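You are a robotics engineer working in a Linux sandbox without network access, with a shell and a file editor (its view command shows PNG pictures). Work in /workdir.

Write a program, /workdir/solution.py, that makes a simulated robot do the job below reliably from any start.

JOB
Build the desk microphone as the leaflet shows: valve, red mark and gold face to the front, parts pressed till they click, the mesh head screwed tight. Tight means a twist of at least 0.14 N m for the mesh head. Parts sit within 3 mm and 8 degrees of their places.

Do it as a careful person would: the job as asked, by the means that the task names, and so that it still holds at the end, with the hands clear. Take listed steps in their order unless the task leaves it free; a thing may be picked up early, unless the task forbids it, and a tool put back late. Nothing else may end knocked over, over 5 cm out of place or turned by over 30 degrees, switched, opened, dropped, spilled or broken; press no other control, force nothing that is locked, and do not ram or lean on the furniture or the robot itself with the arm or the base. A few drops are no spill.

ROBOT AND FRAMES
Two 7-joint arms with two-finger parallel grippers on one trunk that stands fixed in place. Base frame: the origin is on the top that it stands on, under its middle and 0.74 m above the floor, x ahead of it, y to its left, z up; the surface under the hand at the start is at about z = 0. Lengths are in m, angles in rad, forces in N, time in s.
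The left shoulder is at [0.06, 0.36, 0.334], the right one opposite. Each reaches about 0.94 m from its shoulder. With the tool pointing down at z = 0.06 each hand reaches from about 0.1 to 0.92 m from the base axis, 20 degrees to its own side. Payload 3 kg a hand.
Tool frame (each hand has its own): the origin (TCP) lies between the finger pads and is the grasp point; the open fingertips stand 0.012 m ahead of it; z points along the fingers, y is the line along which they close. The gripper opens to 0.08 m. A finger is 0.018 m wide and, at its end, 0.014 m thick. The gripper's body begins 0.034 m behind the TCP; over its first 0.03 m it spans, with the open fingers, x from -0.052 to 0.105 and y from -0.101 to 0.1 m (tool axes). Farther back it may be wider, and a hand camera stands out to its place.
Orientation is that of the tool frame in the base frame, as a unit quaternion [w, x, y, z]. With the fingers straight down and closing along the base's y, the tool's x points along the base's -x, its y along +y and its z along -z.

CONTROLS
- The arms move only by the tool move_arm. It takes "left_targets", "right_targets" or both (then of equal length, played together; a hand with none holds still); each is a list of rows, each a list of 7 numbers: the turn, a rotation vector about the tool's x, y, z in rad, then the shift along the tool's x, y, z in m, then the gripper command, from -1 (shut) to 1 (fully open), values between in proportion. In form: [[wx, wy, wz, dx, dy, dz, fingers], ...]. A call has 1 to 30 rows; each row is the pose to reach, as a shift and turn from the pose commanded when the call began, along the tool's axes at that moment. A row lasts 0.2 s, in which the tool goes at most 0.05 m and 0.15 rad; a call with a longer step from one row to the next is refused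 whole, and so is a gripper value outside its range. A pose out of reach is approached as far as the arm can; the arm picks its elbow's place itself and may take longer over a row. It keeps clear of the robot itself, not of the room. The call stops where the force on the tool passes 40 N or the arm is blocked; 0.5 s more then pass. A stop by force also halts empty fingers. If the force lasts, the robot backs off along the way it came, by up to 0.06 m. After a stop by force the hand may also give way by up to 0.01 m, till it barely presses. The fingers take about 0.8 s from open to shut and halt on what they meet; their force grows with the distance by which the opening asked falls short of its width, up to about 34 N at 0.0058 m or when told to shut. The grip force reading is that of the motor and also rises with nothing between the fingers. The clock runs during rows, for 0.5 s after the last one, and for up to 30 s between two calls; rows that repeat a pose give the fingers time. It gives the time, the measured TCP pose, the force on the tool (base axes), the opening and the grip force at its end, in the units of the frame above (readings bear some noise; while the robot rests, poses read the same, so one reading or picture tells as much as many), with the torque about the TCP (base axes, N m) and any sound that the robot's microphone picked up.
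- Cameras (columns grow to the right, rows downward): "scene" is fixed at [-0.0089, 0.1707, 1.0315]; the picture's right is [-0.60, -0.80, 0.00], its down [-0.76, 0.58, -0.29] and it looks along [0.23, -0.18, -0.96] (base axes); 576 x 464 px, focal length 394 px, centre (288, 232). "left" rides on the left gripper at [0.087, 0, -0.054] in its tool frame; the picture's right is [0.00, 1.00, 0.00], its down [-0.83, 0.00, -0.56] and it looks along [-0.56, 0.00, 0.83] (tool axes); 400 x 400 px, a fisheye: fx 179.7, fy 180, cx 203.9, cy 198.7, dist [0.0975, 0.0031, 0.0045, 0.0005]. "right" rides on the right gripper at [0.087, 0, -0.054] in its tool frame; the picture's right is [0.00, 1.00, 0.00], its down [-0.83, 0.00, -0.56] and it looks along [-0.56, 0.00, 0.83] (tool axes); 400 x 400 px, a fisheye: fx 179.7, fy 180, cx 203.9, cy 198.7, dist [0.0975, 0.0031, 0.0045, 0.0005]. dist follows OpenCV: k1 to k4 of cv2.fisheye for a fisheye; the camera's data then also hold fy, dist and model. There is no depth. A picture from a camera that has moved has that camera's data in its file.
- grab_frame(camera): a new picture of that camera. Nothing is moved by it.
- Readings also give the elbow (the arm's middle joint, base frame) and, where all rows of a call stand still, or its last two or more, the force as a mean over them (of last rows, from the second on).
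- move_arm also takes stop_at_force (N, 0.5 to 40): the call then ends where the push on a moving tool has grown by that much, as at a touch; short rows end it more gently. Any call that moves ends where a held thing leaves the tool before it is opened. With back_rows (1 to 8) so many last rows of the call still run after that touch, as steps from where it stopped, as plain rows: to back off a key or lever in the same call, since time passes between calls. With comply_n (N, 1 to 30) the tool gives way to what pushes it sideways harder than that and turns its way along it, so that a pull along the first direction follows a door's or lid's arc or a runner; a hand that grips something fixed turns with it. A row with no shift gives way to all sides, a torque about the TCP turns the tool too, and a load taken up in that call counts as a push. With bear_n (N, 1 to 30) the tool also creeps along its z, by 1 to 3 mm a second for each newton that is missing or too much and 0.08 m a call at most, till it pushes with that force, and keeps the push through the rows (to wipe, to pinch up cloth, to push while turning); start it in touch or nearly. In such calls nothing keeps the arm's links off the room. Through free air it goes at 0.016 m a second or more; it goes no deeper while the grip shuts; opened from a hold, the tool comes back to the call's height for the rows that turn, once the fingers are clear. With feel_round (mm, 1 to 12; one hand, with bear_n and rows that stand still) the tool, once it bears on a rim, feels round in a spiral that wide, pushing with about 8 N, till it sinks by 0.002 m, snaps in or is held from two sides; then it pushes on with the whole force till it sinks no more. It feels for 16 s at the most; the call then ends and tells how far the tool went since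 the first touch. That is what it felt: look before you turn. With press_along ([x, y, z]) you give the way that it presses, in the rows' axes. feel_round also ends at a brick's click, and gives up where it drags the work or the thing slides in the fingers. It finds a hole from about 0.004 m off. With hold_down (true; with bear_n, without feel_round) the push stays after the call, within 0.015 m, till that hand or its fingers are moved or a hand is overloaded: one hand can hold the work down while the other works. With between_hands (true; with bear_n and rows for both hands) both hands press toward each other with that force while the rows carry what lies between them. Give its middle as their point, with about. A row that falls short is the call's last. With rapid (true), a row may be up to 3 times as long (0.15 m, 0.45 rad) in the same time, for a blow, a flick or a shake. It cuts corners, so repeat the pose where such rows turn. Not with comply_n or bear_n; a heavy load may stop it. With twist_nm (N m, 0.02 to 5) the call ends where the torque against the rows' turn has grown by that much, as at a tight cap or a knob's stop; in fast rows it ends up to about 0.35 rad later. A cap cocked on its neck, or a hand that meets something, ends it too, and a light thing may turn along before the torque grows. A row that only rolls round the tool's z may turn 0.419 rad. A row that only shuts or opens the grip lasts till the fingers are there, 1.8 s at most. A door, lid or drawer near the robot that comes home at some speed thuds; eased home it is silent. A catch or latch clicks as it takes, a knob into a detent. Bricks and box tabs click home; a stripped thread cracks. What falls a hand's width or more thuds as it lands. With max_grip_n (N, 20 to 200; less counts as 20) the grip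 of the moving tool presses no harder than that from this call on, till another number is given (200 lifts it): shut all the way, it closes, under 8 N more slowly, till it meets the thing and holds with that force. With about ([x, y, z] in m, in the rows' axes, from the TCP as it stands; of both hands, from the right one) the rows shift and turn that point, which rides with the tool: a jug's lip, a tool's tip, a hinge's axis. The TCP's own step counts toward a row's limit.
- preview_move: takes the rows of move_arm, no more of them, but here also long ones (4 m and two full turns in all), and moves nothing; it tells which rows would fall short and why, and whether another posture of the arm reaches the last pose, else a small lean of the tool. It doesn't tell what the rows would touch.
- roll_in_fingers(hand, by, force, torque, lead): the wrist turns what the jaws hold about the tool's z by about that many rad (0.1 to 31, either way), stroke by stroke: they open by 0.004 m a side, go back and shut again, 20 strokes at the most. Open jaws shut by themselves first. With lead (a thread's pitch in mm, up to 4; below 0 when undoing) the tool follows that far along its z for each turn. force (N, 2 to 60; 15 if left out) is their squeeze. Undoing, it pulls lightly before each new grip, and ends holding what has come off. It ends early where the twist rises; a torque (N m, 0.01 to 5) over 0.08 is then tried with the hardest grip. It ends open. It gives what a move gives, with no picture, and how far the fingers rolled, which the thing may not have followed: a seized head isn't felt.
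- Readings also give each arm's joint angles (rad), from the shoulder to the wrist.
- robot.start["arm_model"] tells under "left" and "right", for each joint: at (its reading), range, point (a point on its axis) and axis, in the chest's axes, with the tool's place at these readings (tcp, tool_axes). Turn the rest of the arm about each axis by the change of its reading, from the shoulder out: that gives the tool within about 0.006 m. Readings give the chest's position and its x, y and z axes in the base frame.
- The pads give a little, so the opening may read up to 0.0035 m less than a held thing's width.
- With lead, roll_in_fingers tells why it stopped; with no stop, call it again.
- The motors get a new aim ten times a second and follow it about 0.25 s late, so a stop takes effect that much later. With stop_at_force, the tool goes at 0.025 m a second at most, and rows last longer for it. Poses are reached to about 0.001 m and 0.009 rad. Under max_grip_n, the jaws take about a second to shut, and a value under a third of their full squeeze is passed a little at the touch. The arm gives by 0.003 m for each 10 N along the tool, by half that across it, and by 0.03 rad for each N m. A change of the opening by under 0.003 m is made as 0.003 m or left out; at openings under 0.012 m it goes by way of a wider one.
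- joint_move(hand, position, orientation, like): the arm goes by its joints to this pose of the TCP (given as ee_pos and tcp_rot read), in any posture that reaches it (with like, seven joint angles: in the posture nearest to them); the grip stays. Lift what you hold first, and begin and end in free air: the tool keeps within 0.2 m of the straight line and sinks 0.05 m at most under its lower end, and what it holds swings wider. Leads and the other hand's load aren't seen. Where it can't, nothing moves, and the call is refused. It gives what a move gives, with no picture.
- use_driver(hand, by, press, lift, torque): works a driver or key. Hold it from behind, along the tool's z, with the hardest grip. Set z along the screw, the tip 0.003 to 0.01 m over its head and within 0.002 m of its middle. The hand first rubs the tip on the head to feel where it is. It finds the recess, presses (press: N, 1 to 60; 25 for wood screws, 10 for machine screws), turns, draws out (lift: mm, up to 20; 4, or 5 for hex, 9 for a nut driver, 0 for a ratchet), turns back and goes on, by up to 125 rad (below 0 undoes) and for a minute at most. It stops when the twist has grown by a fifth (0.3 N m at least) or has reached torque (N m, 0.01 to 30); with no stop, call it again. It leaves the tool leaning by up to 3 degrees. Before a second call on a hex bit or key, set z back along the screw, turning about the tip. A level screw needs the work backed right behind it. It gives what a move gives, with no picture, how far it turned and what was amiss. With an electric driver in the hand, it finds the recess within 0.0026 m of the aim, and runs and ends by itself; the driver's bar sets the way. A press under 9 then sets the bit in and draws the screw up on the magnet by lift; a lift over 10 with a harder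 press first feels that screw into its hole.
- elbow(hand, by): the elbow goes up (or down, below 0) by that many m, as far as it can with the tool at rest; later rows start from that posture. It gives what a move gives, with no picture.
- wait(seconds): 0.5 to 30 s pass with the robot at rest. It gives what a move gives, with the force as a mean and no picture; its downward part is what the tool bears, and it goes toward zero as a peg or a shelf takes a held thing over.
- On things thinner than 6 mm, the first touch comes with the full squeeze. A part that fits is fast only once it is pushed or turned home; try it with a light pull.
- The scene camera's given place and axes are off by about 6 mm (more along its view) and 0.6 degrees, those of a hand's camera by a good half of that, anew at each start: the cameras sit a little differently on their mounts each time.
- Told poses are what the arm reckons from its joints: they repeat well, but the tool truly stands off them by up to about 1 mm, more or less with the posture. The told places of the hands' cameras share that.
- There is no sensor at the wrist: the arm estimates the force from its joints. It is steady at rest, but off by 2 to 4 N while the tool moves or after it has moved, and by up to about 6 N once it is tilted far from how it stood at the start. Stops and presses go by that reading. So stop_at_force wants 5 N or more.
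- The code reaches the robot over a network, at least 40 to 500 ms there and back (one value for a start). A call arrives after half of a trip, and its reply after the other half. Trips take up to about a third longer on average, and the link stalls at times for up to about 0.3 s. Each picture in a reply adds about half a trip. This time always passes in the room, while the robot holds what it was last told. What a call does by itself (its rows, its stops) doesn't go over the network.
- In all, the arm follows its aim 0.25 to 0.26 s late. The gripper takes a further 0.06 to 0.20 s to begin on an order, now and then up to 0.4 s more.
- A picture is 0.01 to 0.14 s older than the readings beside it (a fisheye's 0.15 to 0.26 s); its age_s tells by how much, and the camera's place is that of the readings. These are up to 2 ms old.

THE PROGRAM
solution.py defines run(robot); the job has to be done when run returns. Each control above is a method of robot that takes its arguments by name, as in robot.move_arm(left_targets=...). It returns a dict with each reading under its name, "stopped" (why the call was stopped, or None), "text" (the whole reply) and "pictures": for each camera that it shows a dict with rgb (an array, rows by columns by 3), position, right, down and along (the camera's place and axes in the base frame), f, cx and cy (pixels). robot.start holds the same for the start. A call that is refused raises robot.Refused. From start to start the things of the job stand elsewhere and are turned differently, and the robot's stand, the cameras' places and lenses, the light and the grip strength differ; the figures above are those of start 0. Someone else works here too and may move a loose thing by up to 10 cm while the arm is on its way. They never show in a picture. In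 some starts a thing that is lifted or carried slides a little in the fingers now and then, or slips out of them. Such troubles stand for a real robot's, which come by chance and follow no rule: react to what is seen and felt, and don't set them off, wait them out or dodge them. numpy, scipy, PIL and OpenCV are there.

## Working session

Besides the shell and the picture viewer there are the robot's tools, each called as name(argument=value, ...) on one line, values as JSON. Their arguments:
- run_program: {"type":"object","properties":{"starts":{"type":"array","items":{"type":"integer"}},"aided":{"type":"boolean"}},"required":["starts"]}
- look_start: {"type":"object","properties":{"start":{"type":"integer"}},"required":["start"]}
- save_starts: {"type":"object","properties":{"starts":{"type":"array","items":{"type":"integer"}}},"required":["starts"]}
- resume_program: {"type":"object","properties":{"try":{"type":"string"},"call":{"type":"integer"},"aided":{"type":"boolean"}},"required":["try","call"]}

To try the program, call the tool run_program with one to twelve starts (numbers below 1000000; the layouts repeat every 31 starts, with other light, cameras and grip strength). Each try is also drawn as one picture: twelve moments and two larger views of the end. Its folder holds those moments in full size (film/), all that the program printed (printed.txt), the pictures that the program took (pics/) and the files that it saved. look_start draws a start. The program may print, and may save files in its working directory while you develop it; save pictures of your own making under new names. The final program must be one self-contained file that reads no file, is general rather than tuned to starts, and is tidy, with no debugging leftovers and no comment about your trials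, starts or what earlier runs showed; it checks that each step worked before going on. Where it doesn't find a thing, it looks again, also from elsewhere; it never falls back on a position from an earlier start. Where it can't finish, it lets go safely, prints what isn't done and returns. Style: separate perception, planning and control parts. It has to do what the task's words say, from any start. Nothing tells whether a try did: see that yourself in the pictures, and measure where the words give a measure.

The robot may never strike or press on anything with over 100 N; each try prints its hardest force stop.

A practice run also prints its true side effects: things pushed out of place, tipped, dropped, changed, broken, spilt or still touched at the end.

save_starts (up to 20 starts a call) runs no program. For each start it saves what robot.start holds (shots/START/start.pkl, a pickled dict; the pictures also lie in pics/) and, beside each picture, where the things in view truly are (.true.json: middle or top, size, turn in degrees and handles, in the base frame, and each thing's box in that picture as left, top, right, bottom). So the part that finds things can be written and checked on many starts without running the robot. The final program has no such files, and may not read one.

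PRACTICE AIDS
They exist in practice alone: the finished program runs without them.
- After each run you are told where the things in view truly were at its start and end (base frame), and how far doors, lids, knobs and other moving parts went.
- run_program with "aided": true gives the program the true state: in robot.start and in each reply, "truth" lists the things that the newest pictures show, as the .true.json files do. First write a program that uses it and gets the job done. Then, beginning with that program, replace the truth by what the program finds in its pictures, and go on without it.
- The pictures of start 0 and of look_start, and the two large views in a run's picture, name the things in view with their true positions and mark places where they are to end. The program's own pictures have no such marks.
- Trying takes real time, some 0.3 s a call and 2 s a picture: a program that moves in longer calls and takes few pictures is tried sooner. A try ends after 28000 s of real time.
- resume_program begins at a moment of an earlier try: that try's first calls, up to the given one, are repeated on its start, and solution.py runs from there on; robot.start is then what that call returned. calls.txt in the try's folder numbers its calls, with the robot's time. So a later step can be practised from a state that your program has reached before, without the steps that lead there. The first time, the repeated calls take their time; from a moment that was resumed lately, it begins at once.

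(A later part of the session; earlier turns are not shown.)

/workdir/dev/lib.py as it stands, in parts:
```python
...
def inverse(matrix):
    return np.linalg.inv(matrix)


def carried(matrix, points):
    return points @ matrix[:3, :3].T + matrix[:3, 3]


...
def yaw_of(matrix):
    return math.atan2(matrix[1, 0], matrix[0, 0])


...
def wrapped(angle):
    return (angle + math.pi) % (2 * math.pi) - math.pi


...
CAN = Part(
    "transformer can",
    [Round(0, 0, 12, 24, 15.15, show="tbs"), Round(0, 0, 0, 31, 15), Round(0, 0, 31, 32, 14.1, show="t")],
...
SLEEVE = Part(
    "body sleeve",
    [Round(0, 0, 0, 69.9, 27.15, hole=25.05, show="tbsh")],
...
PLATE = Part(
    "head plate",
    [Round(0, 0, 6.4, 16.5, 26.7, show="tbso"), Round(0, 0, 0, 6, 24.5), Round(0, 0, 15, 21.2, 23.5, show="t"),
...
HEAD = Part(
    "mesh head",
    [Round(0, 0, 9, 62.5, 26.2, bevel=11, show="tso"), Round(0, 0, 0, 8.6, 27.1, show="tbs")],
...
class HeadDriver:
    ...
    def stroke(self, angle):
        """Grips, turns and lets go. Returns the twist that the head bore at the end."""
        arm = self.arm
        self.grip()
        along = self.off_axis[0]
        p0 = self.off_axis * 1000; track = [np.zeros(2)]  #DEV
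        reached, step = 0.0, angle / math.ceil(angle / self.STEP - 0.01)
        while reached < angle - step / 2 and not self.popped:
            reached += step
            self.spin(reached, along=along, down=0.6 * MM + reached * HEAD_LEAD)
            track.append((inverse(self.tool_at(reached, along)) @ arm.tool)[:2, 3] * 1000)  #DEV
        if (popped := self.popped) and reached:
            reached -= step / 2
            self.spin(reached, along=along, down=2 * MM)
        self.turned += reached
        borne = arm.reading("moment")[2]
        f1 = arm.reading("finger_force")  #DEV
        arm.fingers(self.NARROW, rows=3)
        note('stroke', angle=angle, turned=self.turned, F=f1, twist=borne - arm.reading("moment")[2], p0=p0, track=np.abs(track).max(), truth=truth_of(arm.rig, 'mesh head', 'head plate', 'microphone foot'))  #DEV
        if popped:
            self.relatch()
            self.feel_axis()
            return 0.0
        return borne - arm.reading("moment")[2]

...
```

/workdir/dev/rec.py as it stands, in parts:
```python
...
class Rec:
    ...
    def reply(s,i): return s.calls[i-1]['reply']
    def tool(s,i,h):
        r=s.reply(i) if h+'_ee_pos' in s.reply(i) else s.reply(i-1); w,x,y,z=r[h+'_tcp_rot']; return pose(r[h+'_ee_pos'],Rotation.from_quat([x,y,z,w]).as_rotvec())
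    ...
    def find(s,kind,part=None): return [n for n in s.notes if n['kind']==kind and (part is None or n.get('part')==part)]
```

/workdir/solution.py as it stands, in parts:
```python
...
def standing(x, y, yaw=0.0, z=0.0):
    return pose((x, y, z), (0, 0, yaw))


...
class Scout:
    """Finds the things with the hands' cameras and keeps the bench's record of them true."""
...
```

```bash
cd /workdir/dev; cat > q10.py <<'EOF'
from rec import *
import sys
for run in sys.argv[1:]:
    R=Rec(run)
    last=None; out=[]
    for i in range(0,2000):
        try: r=R.reply(i)
        except Exception as e: break
        T={t['name']:t for t in (r.get('truth') or [])}
        if 'head plate' in T:
            p=T['head plate']; f=T.get('microphone foot',{}).get('yaw')
            key=(p['yaw'],f)
            if key!=last: out.append('%d:%s/%s'%(i,p['yaw'],f))
            last=key
    print(run,' '.join(out))
EOF
python q10.py 076_start152 076_start151 076_start158 076_start153; sed -n 1,60p rec.py; grep -n "def marked_turn" -A42 ../src/3_perception.py
```

```text
076_start152 0:-90.0/-85.0 1:-121.0/-85.0 309:-126.0/-85.0 313:-90.0/-85.0
076_start151 0:-102.0/-100.0 1:-114.0/-100.0 319:-102.0/-100.0 664:-103.0/-100.0 665:-102.0/-100.0 669:-103.0/-100.0 670:-102.0/-100.0 674:-103.0/-100.0 676:-102.0/-100.0 680:-103.0/-100.0 681:-102.0/-100.0
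076_start158 0:-70.0/-70.0 1:-99.0/-70.0 309:-71.0/-70.0 316:-70.0/-70.0
076_start153 0:-96.0/-94.0 1:-110.0/-94.0 305:-96.0/-94.0 505:-96.0/-95.0 671:-96.0/-94.0
"loads a recorded run"
from look import *
class Rec:
    def __init__(s,run):
        s.R=pickle.load(open(f'/workdir/runs/{run}/rec.pkl','rb')); s.calls=s.R['calls']; s.notes=s.R['notes']
    def reply(s,i): return s.calls[i-1]['reply']
    def tool(s,i,h):
        r=s.reply(i) if h+'_ee_pos' in s.reply(i) else s.reply(i-1); w,x,y,z=r[h+'_tcp_rot']; return pose(r[h+'_ee_pos'],Rotation.from_quat([x,y,z,w]).as_rotvec())
    def gap(s,i,h): return (s.reply(i) if h+'_ee_pos' in s.reply(i) else s.reply(i-1))[h+'_finger_gap']
    def view(s,i,mount=None):
        h=s.calls[i-1]['args']['camera']; p=dict(s.reply(i)['pictures'][h]); p['rgb']=cv2.imdecode(p['rgb'],1); p['camera']=h
        if mount is None: mount=next((n['mount'] for n in s.notes if n.get('hand')==h and 'mount' in n),np.eye(4))
        return View(p,mount,[Body(gripper_solids(s.gap(i,h)),s.tool(i,h)),MAST,MAST_BRACKET,ARM_BASES])
    def find(s,kind,part=None): return [n for n in s.notes if n['kind']==kind and (part is None or n.get('part')==part)]
241:def marked_turn(views, place):
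242-    """The plate's pose turned to where its red marks show, or None if they do not."""
243-    yaws = np.radians(np.arange(0, 360, 2))
244-    marks = np.vstack([carried(place @ standing(0, 0, yaw), RED_MARKS) for yaw in yaws])
245-    total, seen = np.zeros(len(marks)), np.zeros(len(marks))
246-    for view in views:
247-        visible = view.sees(marks, [PLATE.at(place)])
248-        redness = sample(view.colours, view.project(marks)[None])[0] @ (0, 1, -2)
249-        total, seen = total + visible * np.maximum(redness, 0), seen + visible
250-    redness = (total / np.maximum(seen, 1)).reshape(len(yaws), -1).sum(1)
251-    log('   redness', float(redness.max()))  #DEV
252-    if redness.max() < 0.8:
253-        return None
254-    peak = yaws[np.convolve(np.tile(redness, 3), np.ones(9), "same")[len(yaws):-len(yaws)].argmax()]
255-    offsets = wrapped(yaws - peak)
256-    weights = np.maximum(redness - 0.4 * redness.max(), 0) * (np.abs(offsets) < 0.4)
257-    return place @ standing(0, 0, peak + weights @ offsets / (weights.sum() + 1e-9))
258-
259-
260-def steadied(place, before):
261-    """The plate's pose with its earlier turn, unless that has clearly changed: shallow views tell it badly."""
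262-    yaw = turn_of(inverse(place) @ before)[2]
263-    return place @ standing(0, 0, yaw) if abs(yaw) < 0.11 else place
264-
265-
266-def best_turn(views, thing, place, free=freedom(2 * MM, 2 * MM, yaw=0.1), reaches=(3, 2)):
267-    """The pose turned about its upright axis the way that suits the pictures best."""
268-    if thing is PLATE:
269-        return place if (turned := marked_turn(views, place)) is None else turned
270-    fits = [fit(views, thing.at(place @ standing(0, 0, yaw)), free, reaches=reaches)
271-            for yaw in np.radians(np.arange(0, 360, thing.turn_step))]
272-    return max(fits, key=lambda found: found.support).pose
273-
274-
275-def settled(views, thing, place):
276-    """The fit of a thing that stands roughly at a place, turned any way."""
277-    views, free = nearest_views(views, thing.at(place)), freedom(5 * MM, 5 * MM, yaw=0.05 * thing.keyed)
278-    if isinstance(thing, Fallen) and thing.keyed:
279-        place = best_turn(views, thing, place, freedom(5 * MM, 5 * MM, yaw=0.15), reaches=(8, 6, 4, 3, 2))
280-        starts = [place @ standing(shift * MM, 0, yaw) for shift in range(-8, 9, 4) for yaw in (0, math.pi)]
281-        place = max((fit(views, thing.at(start), free) for start in starts), key=lambda found: found.support).pose
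282-    else:
283-        unturned = Body(thing.solids[:2] if thing is FRAME else thing.solids, place)
```

```bash
cd /workdir/dev; grep -n "def true_slide" -A28 ../src/*.py dev*.py *.py 2>/dev/null | grep -v "^src_ctx" | head -50; ls ../runs | wc -l; ls ../runs/*/rec.pkl | wc -l; python - <<'EOF'
from rec import *
R=Rec('076_start152')
for i in range(300,322):
    c=R.calls[i-1]; r=c['reply']
    T={t['name']:t for t in (r.get('truth') or [])}
    p=T.get('head plate')
    print(i,c.get('name') or list(c.keys()), p and {k:p[k] for k in p if k in('middle','top','yaw','tilt','centre','position')}, np.round(R.tool(i,'left')[:3,3]*1000,1), '%.1f'%math.degrees(yaw_of(R.tool(i,'left'))))
print(p)
EOF
```

```text
hooks.py:13:def true_slide(arm, part, first=False):
hooks.py-14-    key = {'green board': 'board', 'left knob': 'knob', 'right knob': 'knob'}.get(part.name, part.name)
hooks.py-15-    ts = [t for t in arm.rig.readings.get('truth') or () if t['name'].endswith(key)]
hooks.py-16-    if not ts: return None
hooks.py-17-    t = min(ts, key=lambda t: length(np.array(t['centre']) - arm.tool[:3, 3]))
hooks.py-18-    p = carried(inverse(arm.tool), np.array(t['centre'])) * 1000
hooks.py-19-    if first: _TRUTH['p'] = p
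hooks.py-20-    return '%s tilt %s' % ((p - _TRUTH.get('p', p)).round(1), t.get('tilt'))
hooks.py-21-def note_state(rig, bench, step):
hooks.py-22-    note('state', step=step, places={t.name: p.tolist() for t, p in bench.places.items()}, fitted={t.name: p.tolist() for t, p in bench.fitted.items()},
hooks.py-23-         latched=rig.latched, arms={h: dict(mount=a.mount.tolist(), opening=a.opening) for h, a in rig.arms.items()})
hooks.py-24-def restore_state(rig, bench, steps):
hooks.py-25-    S = globals().get('STATE')
hooks.py-26-    if not S: return
hooks.py-27-    T = {t.name: t for t in [FOOT, RACK, LEAFLET, *STEPS]}
hooks.py-28-    bench.places.update({T[n]: np.array(p) for n, p in S['places'].items()}); bench.fitted.update({T[n]: np.array(p) for n, p in S['fitted'].items()})
hooks.py-29-    rig.latched = bench.latches = S["latched"]
hooks.py-30-    for h, a in rig.arms.items(): a.mount, a.opening = np.array(S['arms'][h]['mount']), S['arms'][h]['opening']
hooks.py-31-    for n in globals().get('FELL', ()): bench.lose(T[n]); bench.fell.add(T[n])
hooks.py-32-    while steps[0][0] != S['step']: steps.pop(0)
hooks.py-33-    if S.get('count'): del steps[S['count']:]
hooks.py-34-def _pack(reply):
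hooks.py-35-    r = dict(reply); r['pictures'] = {c: {**p, 'rgb': cv2.imencode('.png', np.asarray(p['rgb']))[1]} for c, p in (r.get('pictures') or {}).items()}
hooks.py-36-    return r
hooks.py-37-class _Proxy:
hooks.py-38-    def __init__(s, robot): s._r = robot; s.start = robot.start; s.Refused = robot.Refused; _REC['start'] = _pack(robot.start)
hooks.py-39-    def __getattr__(s, name):
hooks.py-40-        def call(**a):
hooks.py-41-            e = dict(name=name, args=a); _REC['calls'].append(e)
--
lib.py:2492:def true_slide(arm, part, first=False):
lib.py-2493-    key = {'green board': 'board', 'left knob': 'knob', 'right knob': 'knob'}.get(part.name, part.name)
lib.py-2494-    ts = [t for t in arm.rig.readings.get('truth') or () if t['name'].endswith(key)]
lib.py-2495-    if not ts: return None
lib.py-2496-    t = min(ts, key=lambda t: length(np.array(t['centre']) - arm.tool[:3, 3]))
lib.py-2497-    p = carried(inverse(arm.tool), np.array(t['centre'])) * 1000
lib.py-2498-    if first: _TRUTH['p'] = p
lib.py-2499-    return '%s tilt %s' % ((p - _TRUTH.get('p', p)).round(1), t.get('tilt'))
lib.py-2500-def note_state(rig, bench, step):
lib.py-2501-    note('state', step=step, places={t.name: p.tolist() for t, p in bench.places.items()}, fitted={t.name: p.tolist() for t, p in bench.fitted.items()},
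lib.py-2502-         latched=rig.latched, arms={h: dict(mount=a.mount.tolist(), opening=a.opening) for h, a in rig.arms.items()})
lib.py-2503-def restore_state(rig, bench, steps):
lib.py-2504-    S = globals().get('STATE')
lib.py-2505-    if not S: return
lib.py-2506-    T = {t.name: t for t in [FOOT, RACK, LEAFLET, *STEPS]}
lib.py-2507-    bench.places.update({T[n]: np.array(p) for n, p in S['places'].items()}); bench.fitted.update({T[n]: np.array(p) for n, p in S['fitted'].items()})
lib.py-2508-    rig.latched = bench.latches = S["latched"]
lib.py-2509-    for h, a in rig.arms.items(): a.mount, a.opening = np.array(S['arms'][h]['mount']), S['arms'][h]['opening']
lib.py-2510-    for n in globals().get('FELL', ()): bench.lose(T[n]); bench.fell.add(T[n])
lib.py-2511-    while steps[0][0] != S['step']: steps.pop(0)
176
114
300 wait {'centre': [0.193, -0.316, 0.011], 'yaw': -121.0, 'tilt': 0} [ 195.3 -314.6  105.2] 13.8
301 grab_frame {'centre': [0.193, -0.316, 0.011], 'yaw': -121.0, 'tilt': 0} [ 195.3 -314.6  105.2] 13.8
302 move_arm {'centre': [0.193, -0.316, 0.011], 'yaw': -121.0, 'tilt': 0} [ 195.  -314.    51.6] 14.2
303 move_arm {'centre': [0.193, -0.316, 0.011], 'yaw': -121.0, 'tilt': 0} [ 194.9 -314.1   20.9] 14.4
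304 wait {'centre': [0.193, -0.316, 0.011], 'yaw': -121.0, 'tilt': 0} [ 194.9 -314.    21. ] 14.4
305 grab_frame {'centre': [0.193, -0.316, 0.011], 'yaw': -121.0, 'tilt': 0} [ 194.9 -314.    21. ] 14.4
306 move_arm {'centre': [0.193, -0.315, 0.011], 'yaw': -121.0, 'tilt': 0} [ 194.9 -314.    21. ] 14.4
307 wait {'centre': [0.193, -0.315, 0.011], 'yaw': -121.0, 'tilt': 0} [ 194.9 -314.    21. ] 14.4
308 grab_frame {'centre': [0.193, -0.315, 0.011], 'yaw': -121.0, 'tilt': 0} [ 194.9 -314.    21. ] 14.4
309 move_arm {'centre': [0.193, -0.314, 0.029], 'yaw': -126.0, 'tilt': 0} [ 194.8 -313.7   41.1] 14.4
310 move_arm {'centre': [0.192, -0.315, 0.093], 'yaw': -126.0, 'tilt': 0} [ 194.7 -314.3  104.8] 14.3
311 wait {'centre': [0.193, -0.315, 0.093], 'yaw': -126.0, 'tilt': 0} [ 195.  -314.5  105.1] 14.4
312 grab_frame {'centre': [0.193, -0.315, 0.093], 'yaw': -126.0, 'tilt': 0} [ 195.  -314.5  105.1] 14.4
313 joint_move {'centre': [0.252, -0.054, 0.161], 'yaw': -90.0, 'tilt': 0} [254.1 -52.1 172.9] 50.4
314 wait {'centre': [0.252, -0.054, 0.161], 'yaw': -90.0, 'tilt': 0} [254.1 -52.3 173. ] 50.4
315 grab_frame {'centre': [0.253, -0.054, 0.161], 'yaw': -90.0, 'tilt': 0} [254.1 -52.3 173. ] 50.4
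316 move_arm {'centre': [0.252, -0.053, 0.14], 'yaw': -90.0, 'tilt': 0} [253.8 -51.7 151.9] 50.4
317 move_arm {'centre': [0.251, -0.053, 0.14], 'yaw': -90.0, 'tilt': 0} [252.8 -51.7 151.6] 50.4
318 wait {'centre': [0.251, -0.053, 0.14], 'yaw': -90.0, 'tilt': 0} [252.8 -51.7 151.6] 50.4
319 grab_frame {'centre': [0.251, -0.053, 0.14], 'yaw': -90.0, 'tilt': 0} [252.8 -51.7 151.6] 50.4
320 move_arm {'centre': [0.251, -0.053, 0.14], 'yaw': -90.0, 'tilt': 0} [252.8 -51.7 151.6] 50.4
321 move_arm {'centre': [0.251, -0.054, 0.14], 'yaw': -90.0, 'tilt': 0} [252.9 -52.8 151.4] 50.4
{'name': 'head plate', 'centre': [0.251, -0.054, 0.14], 'size': [0.054, 0.054, 0.021], 'yaw': -90.0, 'tilt': 0, 'foot_top_z': [0.129, 0.15]}
```

```bash
cd /workdir/dev; cat > q11.py <<'EOF'
from rec import *
import glob,collections
res=collections.defaultdict(list)
for f in sorted(glob.glob('/workdir/runs/*/rec.pkl')):
    run=f.split('/')[-2]
    if int(run[:3])<55: continue
    try: R=Rec(run)
    except Exception as e: continue
    G=R.find('gripped')
    for k,g in enumerate(G):
        if g['part'] not in('head plate','body sleeve','transformer can','mesh head','inner frame','frame','lock ring','ring') and 'ring' not in g['part']: continue
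        end=G[k+1]['call'] if k+1<len(G) else 1e9
        Ld=[n for n in R.find('load',g['part']) if g['call']<n['call']<end]
        def rel(i):
            ts=[t for t in R.reply(i).get('truth') or [] if t['name'].endswith(g['part'])]
            if not ts: return None
            T=R.tool(i,g['hand'])
            return ts[0]['yaw']-math.degrees(yaw_of(T)), carried(inverse(T),np.array(ts[0]['centre']))*1000, ts[0]['tilt']
        try:
            a=rel(g['call']); bs=[rel(n['call']) for n in Ld]
        except Exception as e: continue
        if a is None: continue
        d=[(math.degrees(wrapped(math.radians(b[0]-a[0]))),b[1]-a[1],b[2]) for b in bs if b]
        if not d: continue
        res[g['part']].append((run,d))
for part,rows in res.items():
    m=np.array([max(abs(x[0]) for x in d) for _,d in rows])
    print(part,len(rows),'>2:',(m>2).sum(),'>4:',(m>4).sum())
    for run,d in rows:
        if max(abs(x[0]) for x in d)>2.5: print('   ',run,' | '.join('%.0f %s t%s'%(x[0],x[1].round(0),x[2]) for x in d))
EOF
python q11.py
```

```text
damper ring 75 >2: 3 >4: 1
    065_start135 0 [ 0.  0. -0.] t0 | -5 [0. 0. 0.] t0 | -5 [ 0.  0. -0.] t0
    066_start122 0 [ 0. -0.  0.] t0 | 4 [1. 0. 0.] t1 | 4 [0. 1. 0.] t1
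transformer can 77 >2: 0 >4: 0
frame 75 >2: 0 >4: 0
body sleeve 70 >2: 4 >4: 2
    060_start112 -4 [ 2. -0.  1.] t0 | -4 [ 2. -1.  1.] t0
    060_start118 4 [ 3. -1. 20.] t0 | 5 [ 2. -0. 20.] t3 | 5 [ 3. -0. 19.] t1 | 5 [ 3. -0. 19.] t1 | 6 [ 3. -1. 19.] t1 | 6 [ 2. -1. 19.] t1 | 6 [ 3. -0. 19.] t1 | 6 [ 3. -1. 19.] t1 | 5 [ 2. -0. 19.] t0 | 5 [ 2. -1. 18.] t0 | 6 [ 2. -1. 19.] t1 | 6 [ 2. -1. 19.] t1 | 6 [ 2. -0. 19.] t1 | 6 [ 3. -0. 19.] t0 | 6 [ 4.  0. 19.] t0
    066_start125 0 [0. 1. 1.] t0 | 4 [2. 0. 1.] t0 | 4 [2. 0. 1.] t0
head plate 69 >2: 7 >4: 5
    058_start109 3 [1. 0. 0.] t0 | 4 [ 2.  0. -0.] t1
    063_start123 0 [ 0. -1.  0.] t0 | 0 [-0. -0.  0.] t0 | -5 [ 1. -1.  1.] t1
    065_start132 -1 [-1. -0.  1.] t0 | 0 [ 1. -0.  1.] t0 | 0 [ 0. -1.  1.] t0 | 0 [-2. -0. -5.] t0 | 22 [  1.  -0. -14.] t56
    065_start135 0 [0. 0. 0.] t0 | 4 [0. 1. 1.] t0 | 5 [-1. -0.  0.] t0
    074_start139 0 [-0. -0.  0.] t0 | 3 [-0.  0.  2.] t1
    076_start152 -5 [ 1. -1.  2.] t0 | -5 [ 1. -0.  2.] t0 | -5 [ 1. -1.  2.] t0
    076_start157 -2 [ 1. -0.  1.] t0 | -3 [1. 0. 0.] t0 | -3 [ 0. -0.  0.] t0
mesh head 62 >2: 1 >4: 1
    060_start110 -5 [-15.   0.  11.] t29 | -4 [-10.  -0.  -2.] t26 | -5 [-10.   0.  -2.] t25 | -5 [-10.  -0.  -1.] t24 | -6 [-9.  0. -3.] t22 | -6 [-9.  0. -3.] t22 | -6 [-9.  0. -3.] t20 | -6 [-9.  0. -3.] t20 | -6 [-8.  0. -2.] t19 | -6 [-8.  0. -3.] t19 | -6 [-8.  0. -3.] t17 | -6 [-8. -0. -2.] t17 | -5 [-8.  0. -2.] t17 | -5 [-7.  1. -3.] t15 | -5 [-7.  0. -2.] t13
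```

```bash
cd /workdir; cat dev/resume.py dev/build.py; sed -n 44,120p dev/hooks.py; cat src/2_kit.py
```

```text
"resume.py 'step prefix' COUNT RUN...: solution.py = dev build that restores each RUN's state at that step (COUNT steps, 0 = all)"
import sys,pickle,glob,subprocess,numpy as np
subprocess.run(['python','/workdir/dev/build.py','dev'],stdout=subprocess.DEVNULL)
sys.path.insert(0,'/workdir/dev'); import lib
from lib import *
step,count,runs=sys.argv[1],int(sys.argv[2]),sys.argv[3:]
states=[]
for run in runs:
    R=pickle.load(open(f'/workdir/runs/{run}/rec.pkl','rb'))
    S=[n for n in R['notes'] if n['kind']=='state' and n['step'].startswith(step)]
    if S: S=dict(S[0]); call=S['call']
    else:
        call=int([l for l in R['log'] if '----- '+step in l][0].split()[0]); N=[n for n in R['notes'] if n['call']<=call]
        head=[n for n in N if n['kind']=='after'][-1]['place']; foot=head@pose(-np.array(HEAD.seat)*MM)
        rack=[n for n in N if n['kind']=='standing' and n['part']=='green board'][0]['place']@inverse(in_slot(BOARD,np.eye(4)))
        tr=R['start']['truth']; kn=[t for t in tr if 'knob' in t['name']]; lf=[t for t in tr if 'leaflet' in t['name']][0]
        places={'foot':foot,'rack':rack,'pop screen':in_slot(SCREEN,rack),'leaflet':standing(*lf['centre'][:2],math.radians(lf['yaw']+90))}
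        for k,t in zip(KNOBS,kn): places[k.name]=standing(*t['centre'][:2])
        mounts={n['hand']:n['mount'] for n in N if 'mount' in n}
        S=dict(step='screw the mesh head tight',places={k:v.tolist() for k,v in places.items()},fitted={p.name:pose(np.array(p.seat)*MM).tolist() for p in STEPS[:9]},latched=0,
               arms={h:dict(mount=np.array(mounts.get(h,np.eye(4))).tolist(),opening=0.064) for h in HANDS})
    while R['calls'][call-1]['name']=='grab_frame' or 'reply' not in R['calls'][call-1]: call-=1
    r=R['calls'][call-1]['reply']; S['key']=[*r['left_ee_pos'],*r['right_ee_pos']]; S['count']=count
    states.append(S); print(run,'call',call, 'time', r.get('time'), [l.strip()[:60] for l in open(f'/workdir/runs/{run}/calls.txt') if l.split()[0].rstrip(':.')==str(call)])
open('/workdir/solution.py','a').write(f'''
_STATES={states!r}
_run2=run
def run(robot):
    global STATE
    key=np.array([*robot.start['left_ee_pos'],*robot.start['right_ee_pos']])
    STATE=min(_STATES,key=lambda S:length(np.array(S['key'])-key)); _run2(robot)
''')
"build.py [dev|final]: dev/lib.py always; solution.py with or without the development lines"
import glob, sys
text = "\n\n".join(open(f).read().strip("\n") + "\n" for f in sorted(glob.glob('/workdir/src/*.py')))
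open('/workdir/dev/lib.py', 'w').write(text + open('/workdir/dev/hooks.py').read())
final = "".join(l for l in text.splitlines(True) if not l.rstrip().endswith("#DEV"))
if sys.argv[1:] == ['final']:
    open('/workdir/solution.py', 'w').write(final)
elif sys.argv[1:] == ['dev']:
    open('/workdir/solution.py', 'w').write(text + open('/workdir/dev/hooks.py').read())
print(final.count("\n"), "lines")
                e['refused'] = str(x); log('REFUSED', name, x); raise
            e['reply'] = _pack(r)
            extra = [l[:150] for l in r['text'].split('\n') if l.startswith(('heard', 'the ', 'fingers rolled'))]
            if r.get('stopped'): extra.append('stop: ' + r['stopped'][:90])
            if extra: log('   ~', name, *extra)
            return r
        return call
_run = run
def run(robot):
    np.set_printoptions(precision=3, suppress=True, linewidth=170); t = _time.time()
    try: _run(_Proxy(robot))
    except Exception:
        log(_tb.format_exc()); print(_tb.format_exc()[-600:])
    finally:
        log('real %.0f s, cpu %.0f s' % (_time.time() - t, _time.process_time()))
        _pickle.dump(_REC, open('rec.pkl', 'wb')); open('log.txt', 'w').write('\n'.join(_REC['log']) + '\n')
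FAKE = 0; _FAKED = set()
def fake_slide(arm, part):
    lim = {RING: (4, 6), CAN: (20, 20), FRAME: (22, 20), SLEEVE: (22, 25), PLATE: (5, 5), HEAD: (24, 28), KNOBS[0]: (6, 10), KNOBS[1]: (6, 10)}.get(part)
    if not lim or part in _FAKED or not FAKE: return
    _FAKED.add(part); R = np.random.default_rng(int(abs(arm.tool[0, 3]) * 1e6))
    if R.random() > FAKE: return
    d, t = R.uniform(0.15, 1) * lim[0], R.uniform(-1, 1) * lim[1] * R.random() ** 0.5 * (R.random() < 0.6)
    log('FAKE slide', part.name, float(d), float(t)); arm.move(raised(arm.aim, d * MM) @ pose(turn=(0, math.radians(t), 0)), 0.03, stop_at_force=10)
DROP = 0; _DROPPED = set()
def fake_drop(pilot, arm, path):
    part = pilot.bench.held
    if not DROP or not arm.load or not path or part.slot or part.itself in _DROPPED or part.itself is not part: return path
    _DROPPED.add(part); R = np.random.default_rng(int(abs(arm.tool[0, 3]) * 1e6))
    if R.random() > DROP * (0.2 if part in (RING, FRAME, PLATE) else 1): return path
    a, b = arm.joints, path[0]; s = R.uniform(0.05, 0.75); arm.swing(a + s * (b - a))
    way = (arm_frames(arm.hand, a + (s + 0.05) * (b - a))[TOOL] - arm.tool)[:3, 3]; v = R.uniform(0.01, 0.04); way = unit(way) * v
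    T = [pose(way * k) @ arm.aim for k in (1, 2, 3)]; log('FAKE drop', part.name, 'from', arm.tool[:3, 3], 'speed', float(v * 5))
    arm.opening = arm.gap + 0.008; arm.play(T); arm.fingers(0); arm.rig.call('wait', seconds=1)
    log('FAKE fell', str([(t['centre'], t.get('tilt')) for t in arm.rig.readings.get('truth') or () if t['name'].endswith(part.name[-4:])]))
    raise Trouble('dropped')
RDROP = {}
def fake_racked(arm, part):
    "drops a racked part just after its pick: name -> (height, offset)"
    if part.name not in RDROP: return
    R = np.random.default_rng(int(abs(arm.tool[0, 3]) * 1e6)); h, off = RDROP.pop(part.name); off = unit(R.normal(size=2)) * off
    arm.move(pose((*off * MM, h * MM)) @ arm.aim, 0.04); log('FAKE rdrop', part.name, off)
    arm.opening = arm.gap + 0.006; arm.play([raised(arm.aim, 0.004 * k) for k in range(1, 9)]); arm.fingers(0); arm.rig.call('wait', seconds=1); arm.look()
    log('FAKE fell', str([(t['centre'], t.get('tilt')) for t in arm.rig.readings.get('truth') or () if t['name'].endswith(part.name[-4:])]))
    raise Trouble('dropped')
# ======================================================================================
# The kit
# ======================================================================================

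FACING = pose(turn=(0, math.pi / 2, 0))  # for solids whose axis runs from front to back
ANY_SIDE = tuple(range(0, 360, 15))
BY_FACES = (90, 270)


@dataclass(frozen=True, eq=False)
class Thing:
    name: str
    solids: list                 # the first one gives its plan
    colour: tuple = ()           # light, warmth and greenness against the bench, each with its spread
    levels: tuple = (0,)         # heights at which that colour fills its plan (mm)
    keyed: bool = False          # whether its turn about z matters
    yaws: tuple = (0,)           # the turns in which its plan is looked for (degrees)
    turn_step: int = 360         # the steps in which its turn is looked for (degrees)
    slot: tuple = ()             # its place in the rack's frame (mm), if it stands there

    def at(self, place):
        return Body(self.solids, place)

    @property
    def itself(self):
        """The thing as it stands upright."""
        return self


@dataclass(frozen=True)
class Hold:
    point: tuple                 # where the fingers hold a part (mm)
    width: float                 # its width there (mm)
    headings: tuple = ANY_SIDE   # from where the hand may come (degrees)
    setback: float = 0           # how far the pads stay back from that point, toward the camera (mm)

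    @property
    def flat(self):
        """Whether the fingers meet flat faces, and so turn the part into line."""
        return len(self.headings) == 2


@dataclass(frozen=True, eq=False)
class Part(Thing):
    hold: Hold = None
    spare_holds: tuple = ()      # holds that only serve to fetch it out of a tight corner
    seat: tuple = (0, 0, 0)      # its place when home, in the foot's frame (mm)
    entry: float = 0             # how far above the seat it meets what takes it (mm)
    snug: float = 3.5            # from this height down it is past every rim (mm)
    base: Thing = None           # the part that takes it, if that is not the foot
    clicks: bool = True          # whether a latch takes it when it is home
    lean: float = 0              # how far it leans back in its slot (rad)


@dataclass(frozen=True, eq=False)
class Fallen(Part):
    """A part as it has landed after a fall: on its side with its top toward x, or upside down."""
    part: Part = None
    rest: np.ndarray = None      # the part's pose in this one's frame

    @property
    def itself(self):
        return self.part


def fallen(part, height, radius, colour=None, ends=True):
    """A round part as it lies after a fall. It is held across, near its top, or else by its ends if they are flat."""
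    rest = pose(np.array([-height / 2, 0, radius]) * MM) @ FACING
    level, toward_top = max(radius, 14), max(height / 2 - 18, 2)
    by_ends = (Hold((0, 0, max(level, 2 * radius - 6)), height, BY_FACES),) if ends else ()
    return Fallen(
        f"fallen {part.name}", [solid.moved(rest) for solid in part.solids], colour or part.colour, levels=(radius,),
        keyed=True, yaws=tuple(range(0, 180, 30)), turn_step=20, entry=part.entry, part=part, rest=rest,
        hold=Hold((toward_top, 0, level), part.hold.width, (0, 180)),
        spare_holds=(Hold((-toward_top, 0, level), part.hold.width, (0, 180)), *by_ends))


def upturned(part, height, hole, colour=None):
    """A round part that stands on its top, so that the hole in its underside shows."""
    rest = pose(UP * height * MM, (0, math.pi, 0))
    underside = Round(0, 0, height - 1, height, part.hold.width / 2, hole, show="th")
    return Fallen(f"upturned {part.name}", [solid.moved(rest) for solid in part.solids] + [underside],
                  colour or part.colour, levels=(height,), entry=part.entry, part=part, rest=rest,
                  hold=Hold((0, 0, max(height - 18, 18)), part.hold.width))


def fallen_screen(height, slope):
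    """The pop screen on its face, with the middle of its disc at a height and its stem rising at a slope."""
    rest = pose(UP * height * MM, (0, slope, 0)) @ FACING @ pose(-UP * 137.8 * MM)
    neck = Hold(tuple(carried(rest, UP * 89 * MM) / MM + UP * 8), 12.5, (0, 180))
    return Fallen("fallen pop screen", [solid.moved(rest) for solid in SCREEN.solids], SCREEN.colour, levels=(height,),
                  keyed=True, turn_step=8, entry=SCREEN.entry, part=SCREEN, rest=rest, hold=neck)


BENCH_COLOUR = ((0.03, 0.2), (-0.01, 0.06), (0, 0.012))

FOOT = Thing(
    "foot",
    [Block(0, 0, 0, 28, 124.5, 151.7, bevel=4, show="to"), Round(38, 54, 27, 28.2, 16, show="t"),
     Round(38, 54, 28, 35, 6, show="sb"), Round(12, 0, 28, 38, 10.4, show="ts"), Block(12, 0, 38, 50, 10, 10),
     Block(-47, 0, 28, 44, 16, 16, show="t"), Round(-40, 54, 28, 44, 2.5), Round(-40, -54, 28, 44, 2.5)],
    colour=((-0.38, 0.3), (-0.57, 0.08), (-0.01, 0.015)), levels=(28,), keyed=True,
    yaws=tuple(range(-90, 90, 6)), turn_step=180)
LEAFLET = Thing(
    "leaflet",
    [Block(-82, 0, -1, 0, 29, 420), Block(70, 0, 0, 265, 50, 420),
     Block(1, 0, 0, 300, 2, 420, show="tbso", frame=pose((-96.5 * MM, 0, 0), (0, math.radians(28), 0)))],
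    colour=((0.25, 0.25), (-0.32, 0.06), (-0.02, 0.015)), keyed=True, yaws=tuple(range(-45, 46, 3)))
RACK = Thing("rack", [Block(0, 0, 0, 20, 48, 260, bevel=1, show="to")], keyed=True)

RING = Part(
    "damper ring",
    [Round(0, 0, 0, 9.7, 25.1, hole=11.6, show="tbsh")],
    colour=((-0.1, 0.35), (0.74, 0.25), (0.02, 0.04)), levels=(9,),
    hold=Hold((0, 0, 14), 50), seat=(12, 0, 28), entry=22, snug=7, clicks=False)
CAN = Part(
    "transformer can",
    [Round(0, 0, 12, 24, 15.15, show="tbs"), Round(0, 0, 0, 31, 15), Round(0, 0, 31, 32, 14.1, show="t")],
    colour=((-0.1, 0.55), (-0.36, 0.12), (-0.025, 0.03)), levels=(31,),
    hold=Hold((0, 0, 16), 30), spare_holds=(Hold((0, 0, 26), 30),), seat=(38, 54, 28.5), entry=8)
FRAME = Part(
    "frame",
    [Round(0, 0, 0, 18.5, 26.9, show="tbso"), Round(0, 0, 18, 22.7, 24.3, show="to"),
     Round(-12, 0, 22, 29.4, 9.9, hole=4.8, show="th"),
     Block(6, 19.5, 24, 82, 8, 5.5, show="so"), Block(6, -19.5, 24, 82, 8, 5.5, show="so")],
    colour=((-0.1, 0.45), (-0.25, 0.1), (0.005, 0.02)), levels=(22,), keyed=True, turn_step=10,
    hold=Hold((6, 0, 60), 45, (0, 180)), spare_holds=tuple(Hold((6, y, 68), 8, BY_FACES) for y in (19.5, -19.5)),
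    seat=(12, 0, 38), entry=12, snug=8)
BOARD = Part(
    "green board",
    [Block(0, 0, 0, 56.3, 1.6, 39.7, show="tso"), Block(3.5, 0, 15, 35, 5.5, 27)],
    colour=((-0.85, 0.35), (-0.2, 0.3), (0.5, 0.17)), levels=(40,), keyed=True,
    hold=Hold((0, 0, 50), 1.6, BY_FACES), seat=(18, 0, 61), entry=60, snug=6, base=FRAME, clicks=False,
    slot=(0, 95, 8), lean=0.06)
VALVE = Part(
    "glass valve",
    [Round(0, 0, 14, 44, 9.5, bevel=8, show="tso"), Round(0, 0, 7.7, 14.4, 9.5, show="tbs"), Round(0, 0, 0, 8, 4.5)],
    colour=((-0.25, 0.35), (-0.23, 0.12), (-0.02, 0.015)), levels=(30,),
    hold=Hold((0, 0, 36), 19), seat=(0, 0, 61), entry=7, base=FRAME, slot=(0, 30, 15))
SLEEVE = Part(
    "body sleeve",
    [Round(0, 0, 0, 69.9, 27.15, hole=25.05, show="tbsh")],
    colour=((-0.2, 0.3), (-0.08, 0.07), (0.025, 0.015)), levels=(5, 65),
    hold=Hold((0, 0, 52), 54), spare_holds=(Hold((0, 0, 62), 54),),
    seat=(12, 0, 56), entry=64, base=FRAME, clicks=False)
PLATE = Part(
    "head plate",
    [Round(0, 0, 6.4, 16.5, 26.7, show="tbso"), Round(0, 0, 0, 6, 24.5), Round(0, 0, 15, 21.2, 23.5, show="t"),
     Block(0, 0, 20, 21.3, 4, 9, show="t"), Block(-17.5, 0, 20, 21.3, 9, 6.5, show="t")],
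    colour=((-0.85, 0.35), (-0.41, 0.09), (-0.05, 0.025)), levels=(17,), keyed=True,
    hold=Hold((0, 0, 19), 54), spare_holds=(Hold((0, 0, 20), 54, tuple(range(0, 360, 4)), setback=5),),
    seat=(12, 0, 120), entry=6, snug=2.8, base=SLEEVE)
CAPSULE = Part(
    "gold capsule",
    [Round(-33.6, 0, -6.1, 5.9, 15.9, show="tbs", frame=FACING),
     Round(-33.6, 0, -6.15, -6.1, 12.1, show="b", frame=FACING),
     Block(0, 0, 8, 18, 9.4, 15.4, show="so"), Block(0, 0, 0, 8, 3.6, 8.6)],
    colour=((-0.2, 0.45), (0.4, 0.3), (0.14, 0.08)), levels=(34,), keyed=True,
    hold=Hold((0, 0, 38), 12, BY_FACES), seat=(12, 0, 133), entry=8, snug=5, base=PLATE, slot=(0, -25, 12))
HEAD = Part(
    "mesh head",
    [Round(0, 0, 9, 62.5, 26.2, bevel=11, show="tso"), Round(0, 0, 0, 8.6, 27.1, show="tbs")],
    colour=((-0.3, 0.45), (-0.3, 0.15), (-0.035, 0.015)), levels=(15, 52),
    hold=Hold((0, 0, 36), 54), spare_holds=(Hold((0, 0, 46), 54),),
    seat=(12, 0, 139.7), entry=44, base=PLATE, clicks=False)
KNOBS = [Part(
    f"{label} knob",
    [Round(0, 0, 0, 16.6, 11.1, bevel=1.3, show="tbso"), Round(0, 0, 16, 17, 7.8, show="t")],
    colour=((0.15, 0.35), (0, 0.25), (0.07, 0.06)), levels=(16,),
    hold=Hold((0, 0, 16), 22), seat=(-40, y, 30), entry=14, snug=8)
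    for label, y in (("left", 54), ("right", -54))]
SCREEN = Part(
    "pop screen",
    [Round(-137.8, 0, -2.8, 2.8, 34.7, show="tbso", frame=FACING), Block(0, 0, 76.5, 103, 10.5, 12.5, show="sbo"),
     Block(0, 0, 15, 17.5, 12, 12.5, show="t"), Block(0, 0, 0, 76, 3.6, 3.8, show="so")],
    colour=((-1.25, 0.35), (-0.33, 0.12), (-0.04, 0.025)), levels=(138,), keyed=True,
    hold=Hold((0, 0, 160), 5.5, BY_FACES), seat=(-47, 0, 29), entry=15, snug=8, slot=(0, -100, 5))

SCREEN_BERTH = [Round(-137.8, 0, -7, 7, 39, frame=FACING)]  # to keep clear of: a light touch tips the screen

STEPS = [RING, CAN, FRAME, BOARD, VALVE, SLEEVE, PLATE, CAPSULE, HEAD, *KNOBS, SCREEN]
FALLEN = [fallen(CAN, 32, 15.1, colour=((-0.3, 0.35), (-1.4, 0.25), (-0.12, 0.03))),  # its blue band
          fallen(SLEEVE, 70, 27.1), fallen(HEAD, 62.5, 27, ends=False), *(fallen(knob, 17, 11.1) for knob in KNOBS),
          upturned(CAN, 32, 6), upturned(HEAD, 62.5, 23.5, colour=((-2.1, 0.6), (-0.28, 0.3), (-0.03, 0.06))),
          fallen_screen(5.3, 0), fallen_screen(8, 0.15)]  # flat, or with its stem on the rack
HEAD_LEAD = 1.5 * MM / (2 * math.pi)  # how far the head sinks for each radian
RED_MARKS = np.array([(-17.5, 0, 21.4), (-26.9, 0, 11.5)]) * MM  # on the plate's top and on its rim

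# The walls and the other jobs on the bench, in the frame of the rack, which is screwed down.
ROOM = [Block(85, -455, 0, 1500, 1500, 200), Block(515, 305, 0, 1500, 200, 2000), Round(-60, 748, 0, 70, 68),
        Block(-15, 955, 0, 200, 400, 200), Block(285, 925, 0, 270, 300, 300)]

MAST = Body([Round(0, 0, 0, 85, 45), Round(-15, 0, 0, 1100, 22, frame=pose(turn=(0, -0.1, 0)))])
MAST_BRACKET = Body([Block(-15, 0, 87, 105, 170, 54)])
ARM_BASES = Body([solid for y in (360, -360) for solid in (Round(60, y, 0, 333, 70), Block(15, y, 0, 60, 190, 180))])
ARM_GUARDS = Body([Round(60, y, 0, 152, 103) for y in (360, -360)])  # the robot keeps its hands out of these
ROBOT_BODY = [MAST, MAST_BRACKET, ARM_BASES]
CAMERA = pose((0.087, 0, -0.054)) @ pose(turn=(0, -math.radians(34), 0)) @ pose(turn=(0, 0, math.pi / 2))


def gripper_solids(gap):
    side = gap / 2 / MM
    return [Block(0, 0, -100, -34, 44, 204)] + [
        Block(0, sign * (side + out), z0, z1, depth, width) for sign in (1, -1)
        for out, z0, z1, depth, width in ((7, -8, 12, 18, 14), (15, -34, -6, 21, 24))]


def finger_pads(gap):
    """The dark pads as the hand's camera shows them; their rounded inner faces give no edges."""
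    side = gap / 2 / MM
    return [solid for sign in (1, -1) for solid in (
        Block(0, sign * (side + 4.31), -4.53, 9.18, 18.8, 8.62, show="tbso"), Block(0, sign * side, -7, 13, 22, 1))]
```

```bash
cd /workdir; python dev/resume.py 'fit the head plate' 1 076_start152 && cat >> solution.py <<'EOF'
_see_seat = Scout.see_seat
_N = [0]
def _turned(self, arm, part, view):
    seat = _see_seat(self, arm, part, view)
    _N[0] += 1
    return seat @ standing(0, 0, math.radians(-7)) if _N[0] <= 2 else seat
Scout.see_seat = _turned
EOF
```

```text
076_start152 call 292 time 368.3 ['292 368.3 s wait']
```

resume_program(try="076_start152", call=292, aided=true)

```text
start 152: the program ran to its end; ended at 428 s after 45 calls; force stops 0; side effects: none; picture: runs/077_start152/film.png
truly, at the start (base frame, m): microphone foot middle [0.24, -0.055, 0.025], turned -85.0 degrees; damper ring middle [0.115, 0.057, 0.005], turned -121.0 degrees; green amplifier board middle [0.32, -0.21, 0.036], turned -90.0 degrees; body sleeve middle [0.098, 0.149, 0.035], turned -73.0 degrees; transformer can middle [0.377, 0.035, 0.016], turned -111.0 degrees; microphone frame middle [0.242, -0.192, 0.041], turned -104.0 degrees; glass valve middle [0.315, -0.275, 0.038], turned -90.0 degrees; head plate middle [0.193, -0.316, 0.011], turned -121.0 degrees; gold capsule middle [0.315, -0.33, 0.037], turned -90.0 degrees; mesh head middle [0.237, 0.164, 0.032], turned -93.0 degrees; cream knob middle [0.336, 0.134, 0.009], turned -80.0 degrees; cream knob middle [0.307, 0.203, 0.009], turned -71.0 degrees; pop screen middle [0.315, -0.405, 0.091], turned -90.0 degrees; microphone leaflet middle [0.545, -0.019, 0.133], turned -84.0 degrees
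truly, at the end (base frame, m): microphone foot middle [0.24, -0.055, 0.025], turned -85.0 degrees; damper ring middle [0.253, -0.053, 0.033], turned -55.0 degrees; body sleeve middle [0.253, -0.054, 0.091], turned -127.0 degrees; transformer can middle [0.273, 0.003, 0.045], turned -135.0 degrees; microphone frame middle [0.252, -0.053, 0.079], turned -85.0 degrees; head plate middle [0.252, -0.053, 0.131], turned -97.0 degrees; gold capsule middle [0.315, -0.33, 0.037], turned -90.0 degrees; mesh head middle [0.237, 0.164, 0.032], turned -93.0 degrees; cream knob middle [0.336, 0.134, 0.009], turned -80.0 degrees; cream knob middle [0.307, 0.203, 0.009], turned -71.0 degrees; pop screen middle [0.315, -0.405, 0.091], turned -90.0 degrees
The microphone is built.
```

```bash
cd /workdir; dev/L 077_start152 200 | tail -22; sed -n 1,170p src/5_control.py
```

```text
 12 0 at grip [0.1 -0. -0.1] [0.1 0.1 0.2]
 13 388 gripped gap 53.2 25.80 [0.5, 0.1, 0.5]
 19 0 TRUE SLIDE [0.5 -0. 1.5] tilt 0
 19 0 held [0.4 -0.3 0.7] [-0. 0.3 0.] 0.64 slid [-0.4 -0.3 -0.1] [-0. 0. -0.] 0.67
 19 0 redness 0.10
 22 0 TRUE SLIDE [0.4 0. 0.9] tilt 0
 22 0 held [0.3 -0.4 0.2] [-0. 0.3 0.] 0.67 slid [0.2 0.2 0.] [0.2 -0.2 -0.] 0.66
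 22 0 redness 0.00
 22 0 check foot [239.9 -53.6 0.] [0. 0. 5.4] 0.90 62
 22 0 base body sleeve [0.1 -0.3 0.] [0. 0. 0.] 0.69 121
 26 0 TRUE SLIDE [0.1 -0.8 0.8] tilt 0
 26 0 held [0.3 -0.4 0.2] [-0. 0.3 0.] 0.65 slid [0.3 0.3 0.] [0.3 -0.3 -0.] 0.67
 26 0 redness 0.00
 26 0 check foot [239.6 -53.6 0.] [0. 0. 5.3] 0.91 61
 26 0 base body sleeve [-0.1 -0.5 0.] [0. 0. 0.] 0.80 96
 28 406 before [-0.2 0. 0.2] [0.1 0. 0.]
 30 409 ~ move_arm STOP 6 (left hand): 
 30 409 touch 1.7 [-0.2, 0.5, 2.1] [0.361 -0.447]
 36 414 ~ move_arm heard: snap
 36 414 press 1.6:1,3,8 1.5:0,5,12 1.5:0,2,15 1.5:0,3,15 1.4:-0,3,19 0.3:0,6,21
 41 0 after [-0.3 0. -0.6] [0. 0. -0.1] 0.70 94
 45 428 real 53 s, cpu 5 s
# ======================================================================================
# Control
# ======================================================================================

REFUSED = "the robot refused the move"
FELL_SHORT = "the pose is out of reach"
GRIP_STIFFNESS = 34 / 0.0058  # N for each metre by which the opening asked falls short of the thing's width
ARM_GIVE = np.array([0.15, 0.15, 0.3]) * MM  # for each newton on the tool, along its axes


class Trouble(Exception):
    """A step went wrong in a way that calls for a fresh look and another try."""


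class Defect(Exception):
    """The work is faulty in a way that another try would not mend."""


def brief(stopped):
    """The gist of the robot's words on why it stopped."""
    return stopped.split(": ", 1)[-1].split(";")[0]


class Rig:
    """The robot and its latest readings."""

    def __init__(self, robot):
        self.robot, self.readings = robot, robot.start
        self.latched = 0  # latches heard to take, less those heard to come loose
        self.arms = {hand: Arm(self, hand) for hand in HANDS}

    def call(self, control, **arguments):
        self.readings = getattr(self.robot, control)(**arguments)
        self.listen(self.readings)
        return self.readings

    def listen(self, reply):
        sounds = str(reply.get("heard", ""))
        self.latched += sounds.count("snap") - sounds.count("pop")

    def picture(self, camera):
        self.call("wait", seconds=0.5)
        reply = self.robot.grab_frame(camera=camera)
        self.listen(reply)
        return {**reply["pictures"][camera], "camera": camera}


class Arm:
    """One arm. aim is the tool pose last commanded, which the robot holds to within its friction."""

    def __init__(self, rig, hand):
        self.rig, self.hand = rig, hand
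        self.aim, self.opening = self.tool, self.gap
        self.mount = np.eye(4)  # takes the camera's told pose to its true one
        self.load = None        # the held body, in the tool's frame
        self.gripped = None     # the same, as it sat when the fingers closed
        self.barred = []        # tool poses that the robot would not go to

    def reading(self, name):
        return self.rig.readings[f"{self.hand}_{name}"]

    @property
    def tool(self):
        w, x, y, z = self.reading("tcp_rot")
        return pose(self.reading("ee_pos"), Rotation.from_quat([x, y, z, w]).as_rotvec())

    @property
    def joints(self):
        return np.array(self.reading("joint angles"))

    @property
    def gap(self):
        return self.reading("finger_gap")

    @property
    def force(self):
        return np.array(self.reading("wrist_force"))

    def row(self, tool):
        change = inverse(self.aim) @ tool
        fingers = min(1.0, max(-1.0, self.opening / 0.04 - 1))
        return [*map(float, turn_of(change)), *map(float, change[:3, 3]), float(fingers)]

    def play(self, tools, **options):
        """Runs one call through tool poses on a straight line. Returns why it stopped, or None."""
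        reply = self.rig.call("move_arm", **{f"{self.hand}_targets": [self.row(t) for t in tools]}, **options)
        stopped = reply["stopped"] or (FELL_SHORT if f"{self.hand} hand out of reach" in reply["text"] else None)
        if not stopped:
            self.aim = tools[-1]
        elif "on the row's line" in stopped:
            way = (tools[-1] - self.aim)[:3, 3]
            self.aim = between(self.aim, tools[-1], (self.tool - self.aim)[:3, 3] @ way / (way @ way + 1e-12))
        else:
            self.aim = self.tool
        return stopped

    def move(self, goal, speed, **options):
        """Moves the tool straight to a pose. Returns why it stopped, or None."""
        shift, turn = apart(goal, self.aim)
        count = max(1, math.ceil(shift / (0.2 * speed)), math.ceil(turn / 0.06))
        tools = [between(self.aim, goal, k / count) for k in range(1, count + 1)]
        for first in range(0, count, 30):
            if stopped := self.play(tools[first:first + 30], **options):
                if stopped == FELL_SHORT:
                    self.barred.append(goal)
                return stopped
        return None

    def rise(self, height, speed=0.08, **options):
        return self.move(raised(self.aim, height), speed, **options)

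    def settle(self, goal, speed, **options):
        """Moves to a pose and makes up for what the tool then still stands off it."""
        stopped = self.move(goal, speed, **options)
        error = (self.tool - goal)[:3, 3]
        if not stopped and length(error) > 0.5 * MM:
            self.aim = pose(0.8 * error) @ goal
            stopped = self.move(goal, speed)
        return stopped

    def fingers(self, opening, rows=1, **options):
        self.opening = opening
        return self.play([self.aim] * rows, **options)

    def push(self, force):
        """Presses straight down harder by a force, and gives way to what clearly pushes sideways."""
        aside, axes = self.force[:2], self.aim[:3, :3]
        change = np.append(unit(aside) * max(length(aside) - 2, 0), -force)
        return self.move(pose(axes @ (ARM_GIVE * (change @ axes))) @ self.aim, 0.01)

    def ease(self):
        """Takes the aim back to where the tool stands, so that it presses no more."""
        return self.move(pose((self.tool - self.aim)[:3, 3]) @ self.aim, 0.02)

    def swing(self, joints, tool=None):
        """Moves by the joints to a posture, or to a tool pose near it. Returns why it stopped, or None."""
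        tool = arm_frames(self.hand, joints)[TOOL] if tool is None else tool
        x, y, z, w = Rotation.from_matrix(tool[:3, :3]).as_quat().tolist()
        try:
            reply = self.rig.call("joint_move", hand=self.hand, position=tool[:3, 3].tolist(),
                                  orientation=[w, x, y, z], like=np.asarray(joints).tolist())
        except self.rig.robot.Refused:
            note('refused', hand=self.hand, start=self.joints, goal=joints, other=self.rig.arms[other_hand(self.hand)].joints)  #DEV
            return REFUSED
        self.aim = self.tool if reply["stopped"] else tool
        return reply["stopped"]

    def edge_to(self, joints):
        """Moves to a posture near by. Close to the robot's body only straight moves are let through."""
        tool, stopped = arm_frames(self.hand, joints)[TOOL], self.swing(joints)
        if stopped == REFUSED and np.abs(joints - self.joints).max() < 0.12:
            return self.move(tool, 0.025, stop_at_force=15) and REFUSED
        return stopped

    def follow(self, path):
        """Moves through postures. Returns why it stopped, or None."""
        for goal in path:
            for leg in direct_legs(self.hand, self.joints, goal):
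                stopped = self.swing(leg)
                if stopped == REFUSED:
                    steps = np.linspace(self.joints, leg, 5)[1:]
                    stopped = next(filter(None, map(self.edge_to, steps)), None)
                if stopped:
                    return stopped
        return None

    def look(self):
        """A fresh view from this hand's camera."""
        picture = self.rig.picture(self.hand)
        return View(picture, self.mount, [Body(gripper_solids(self.gap), self.tool), *ROBOT_BODY])
```

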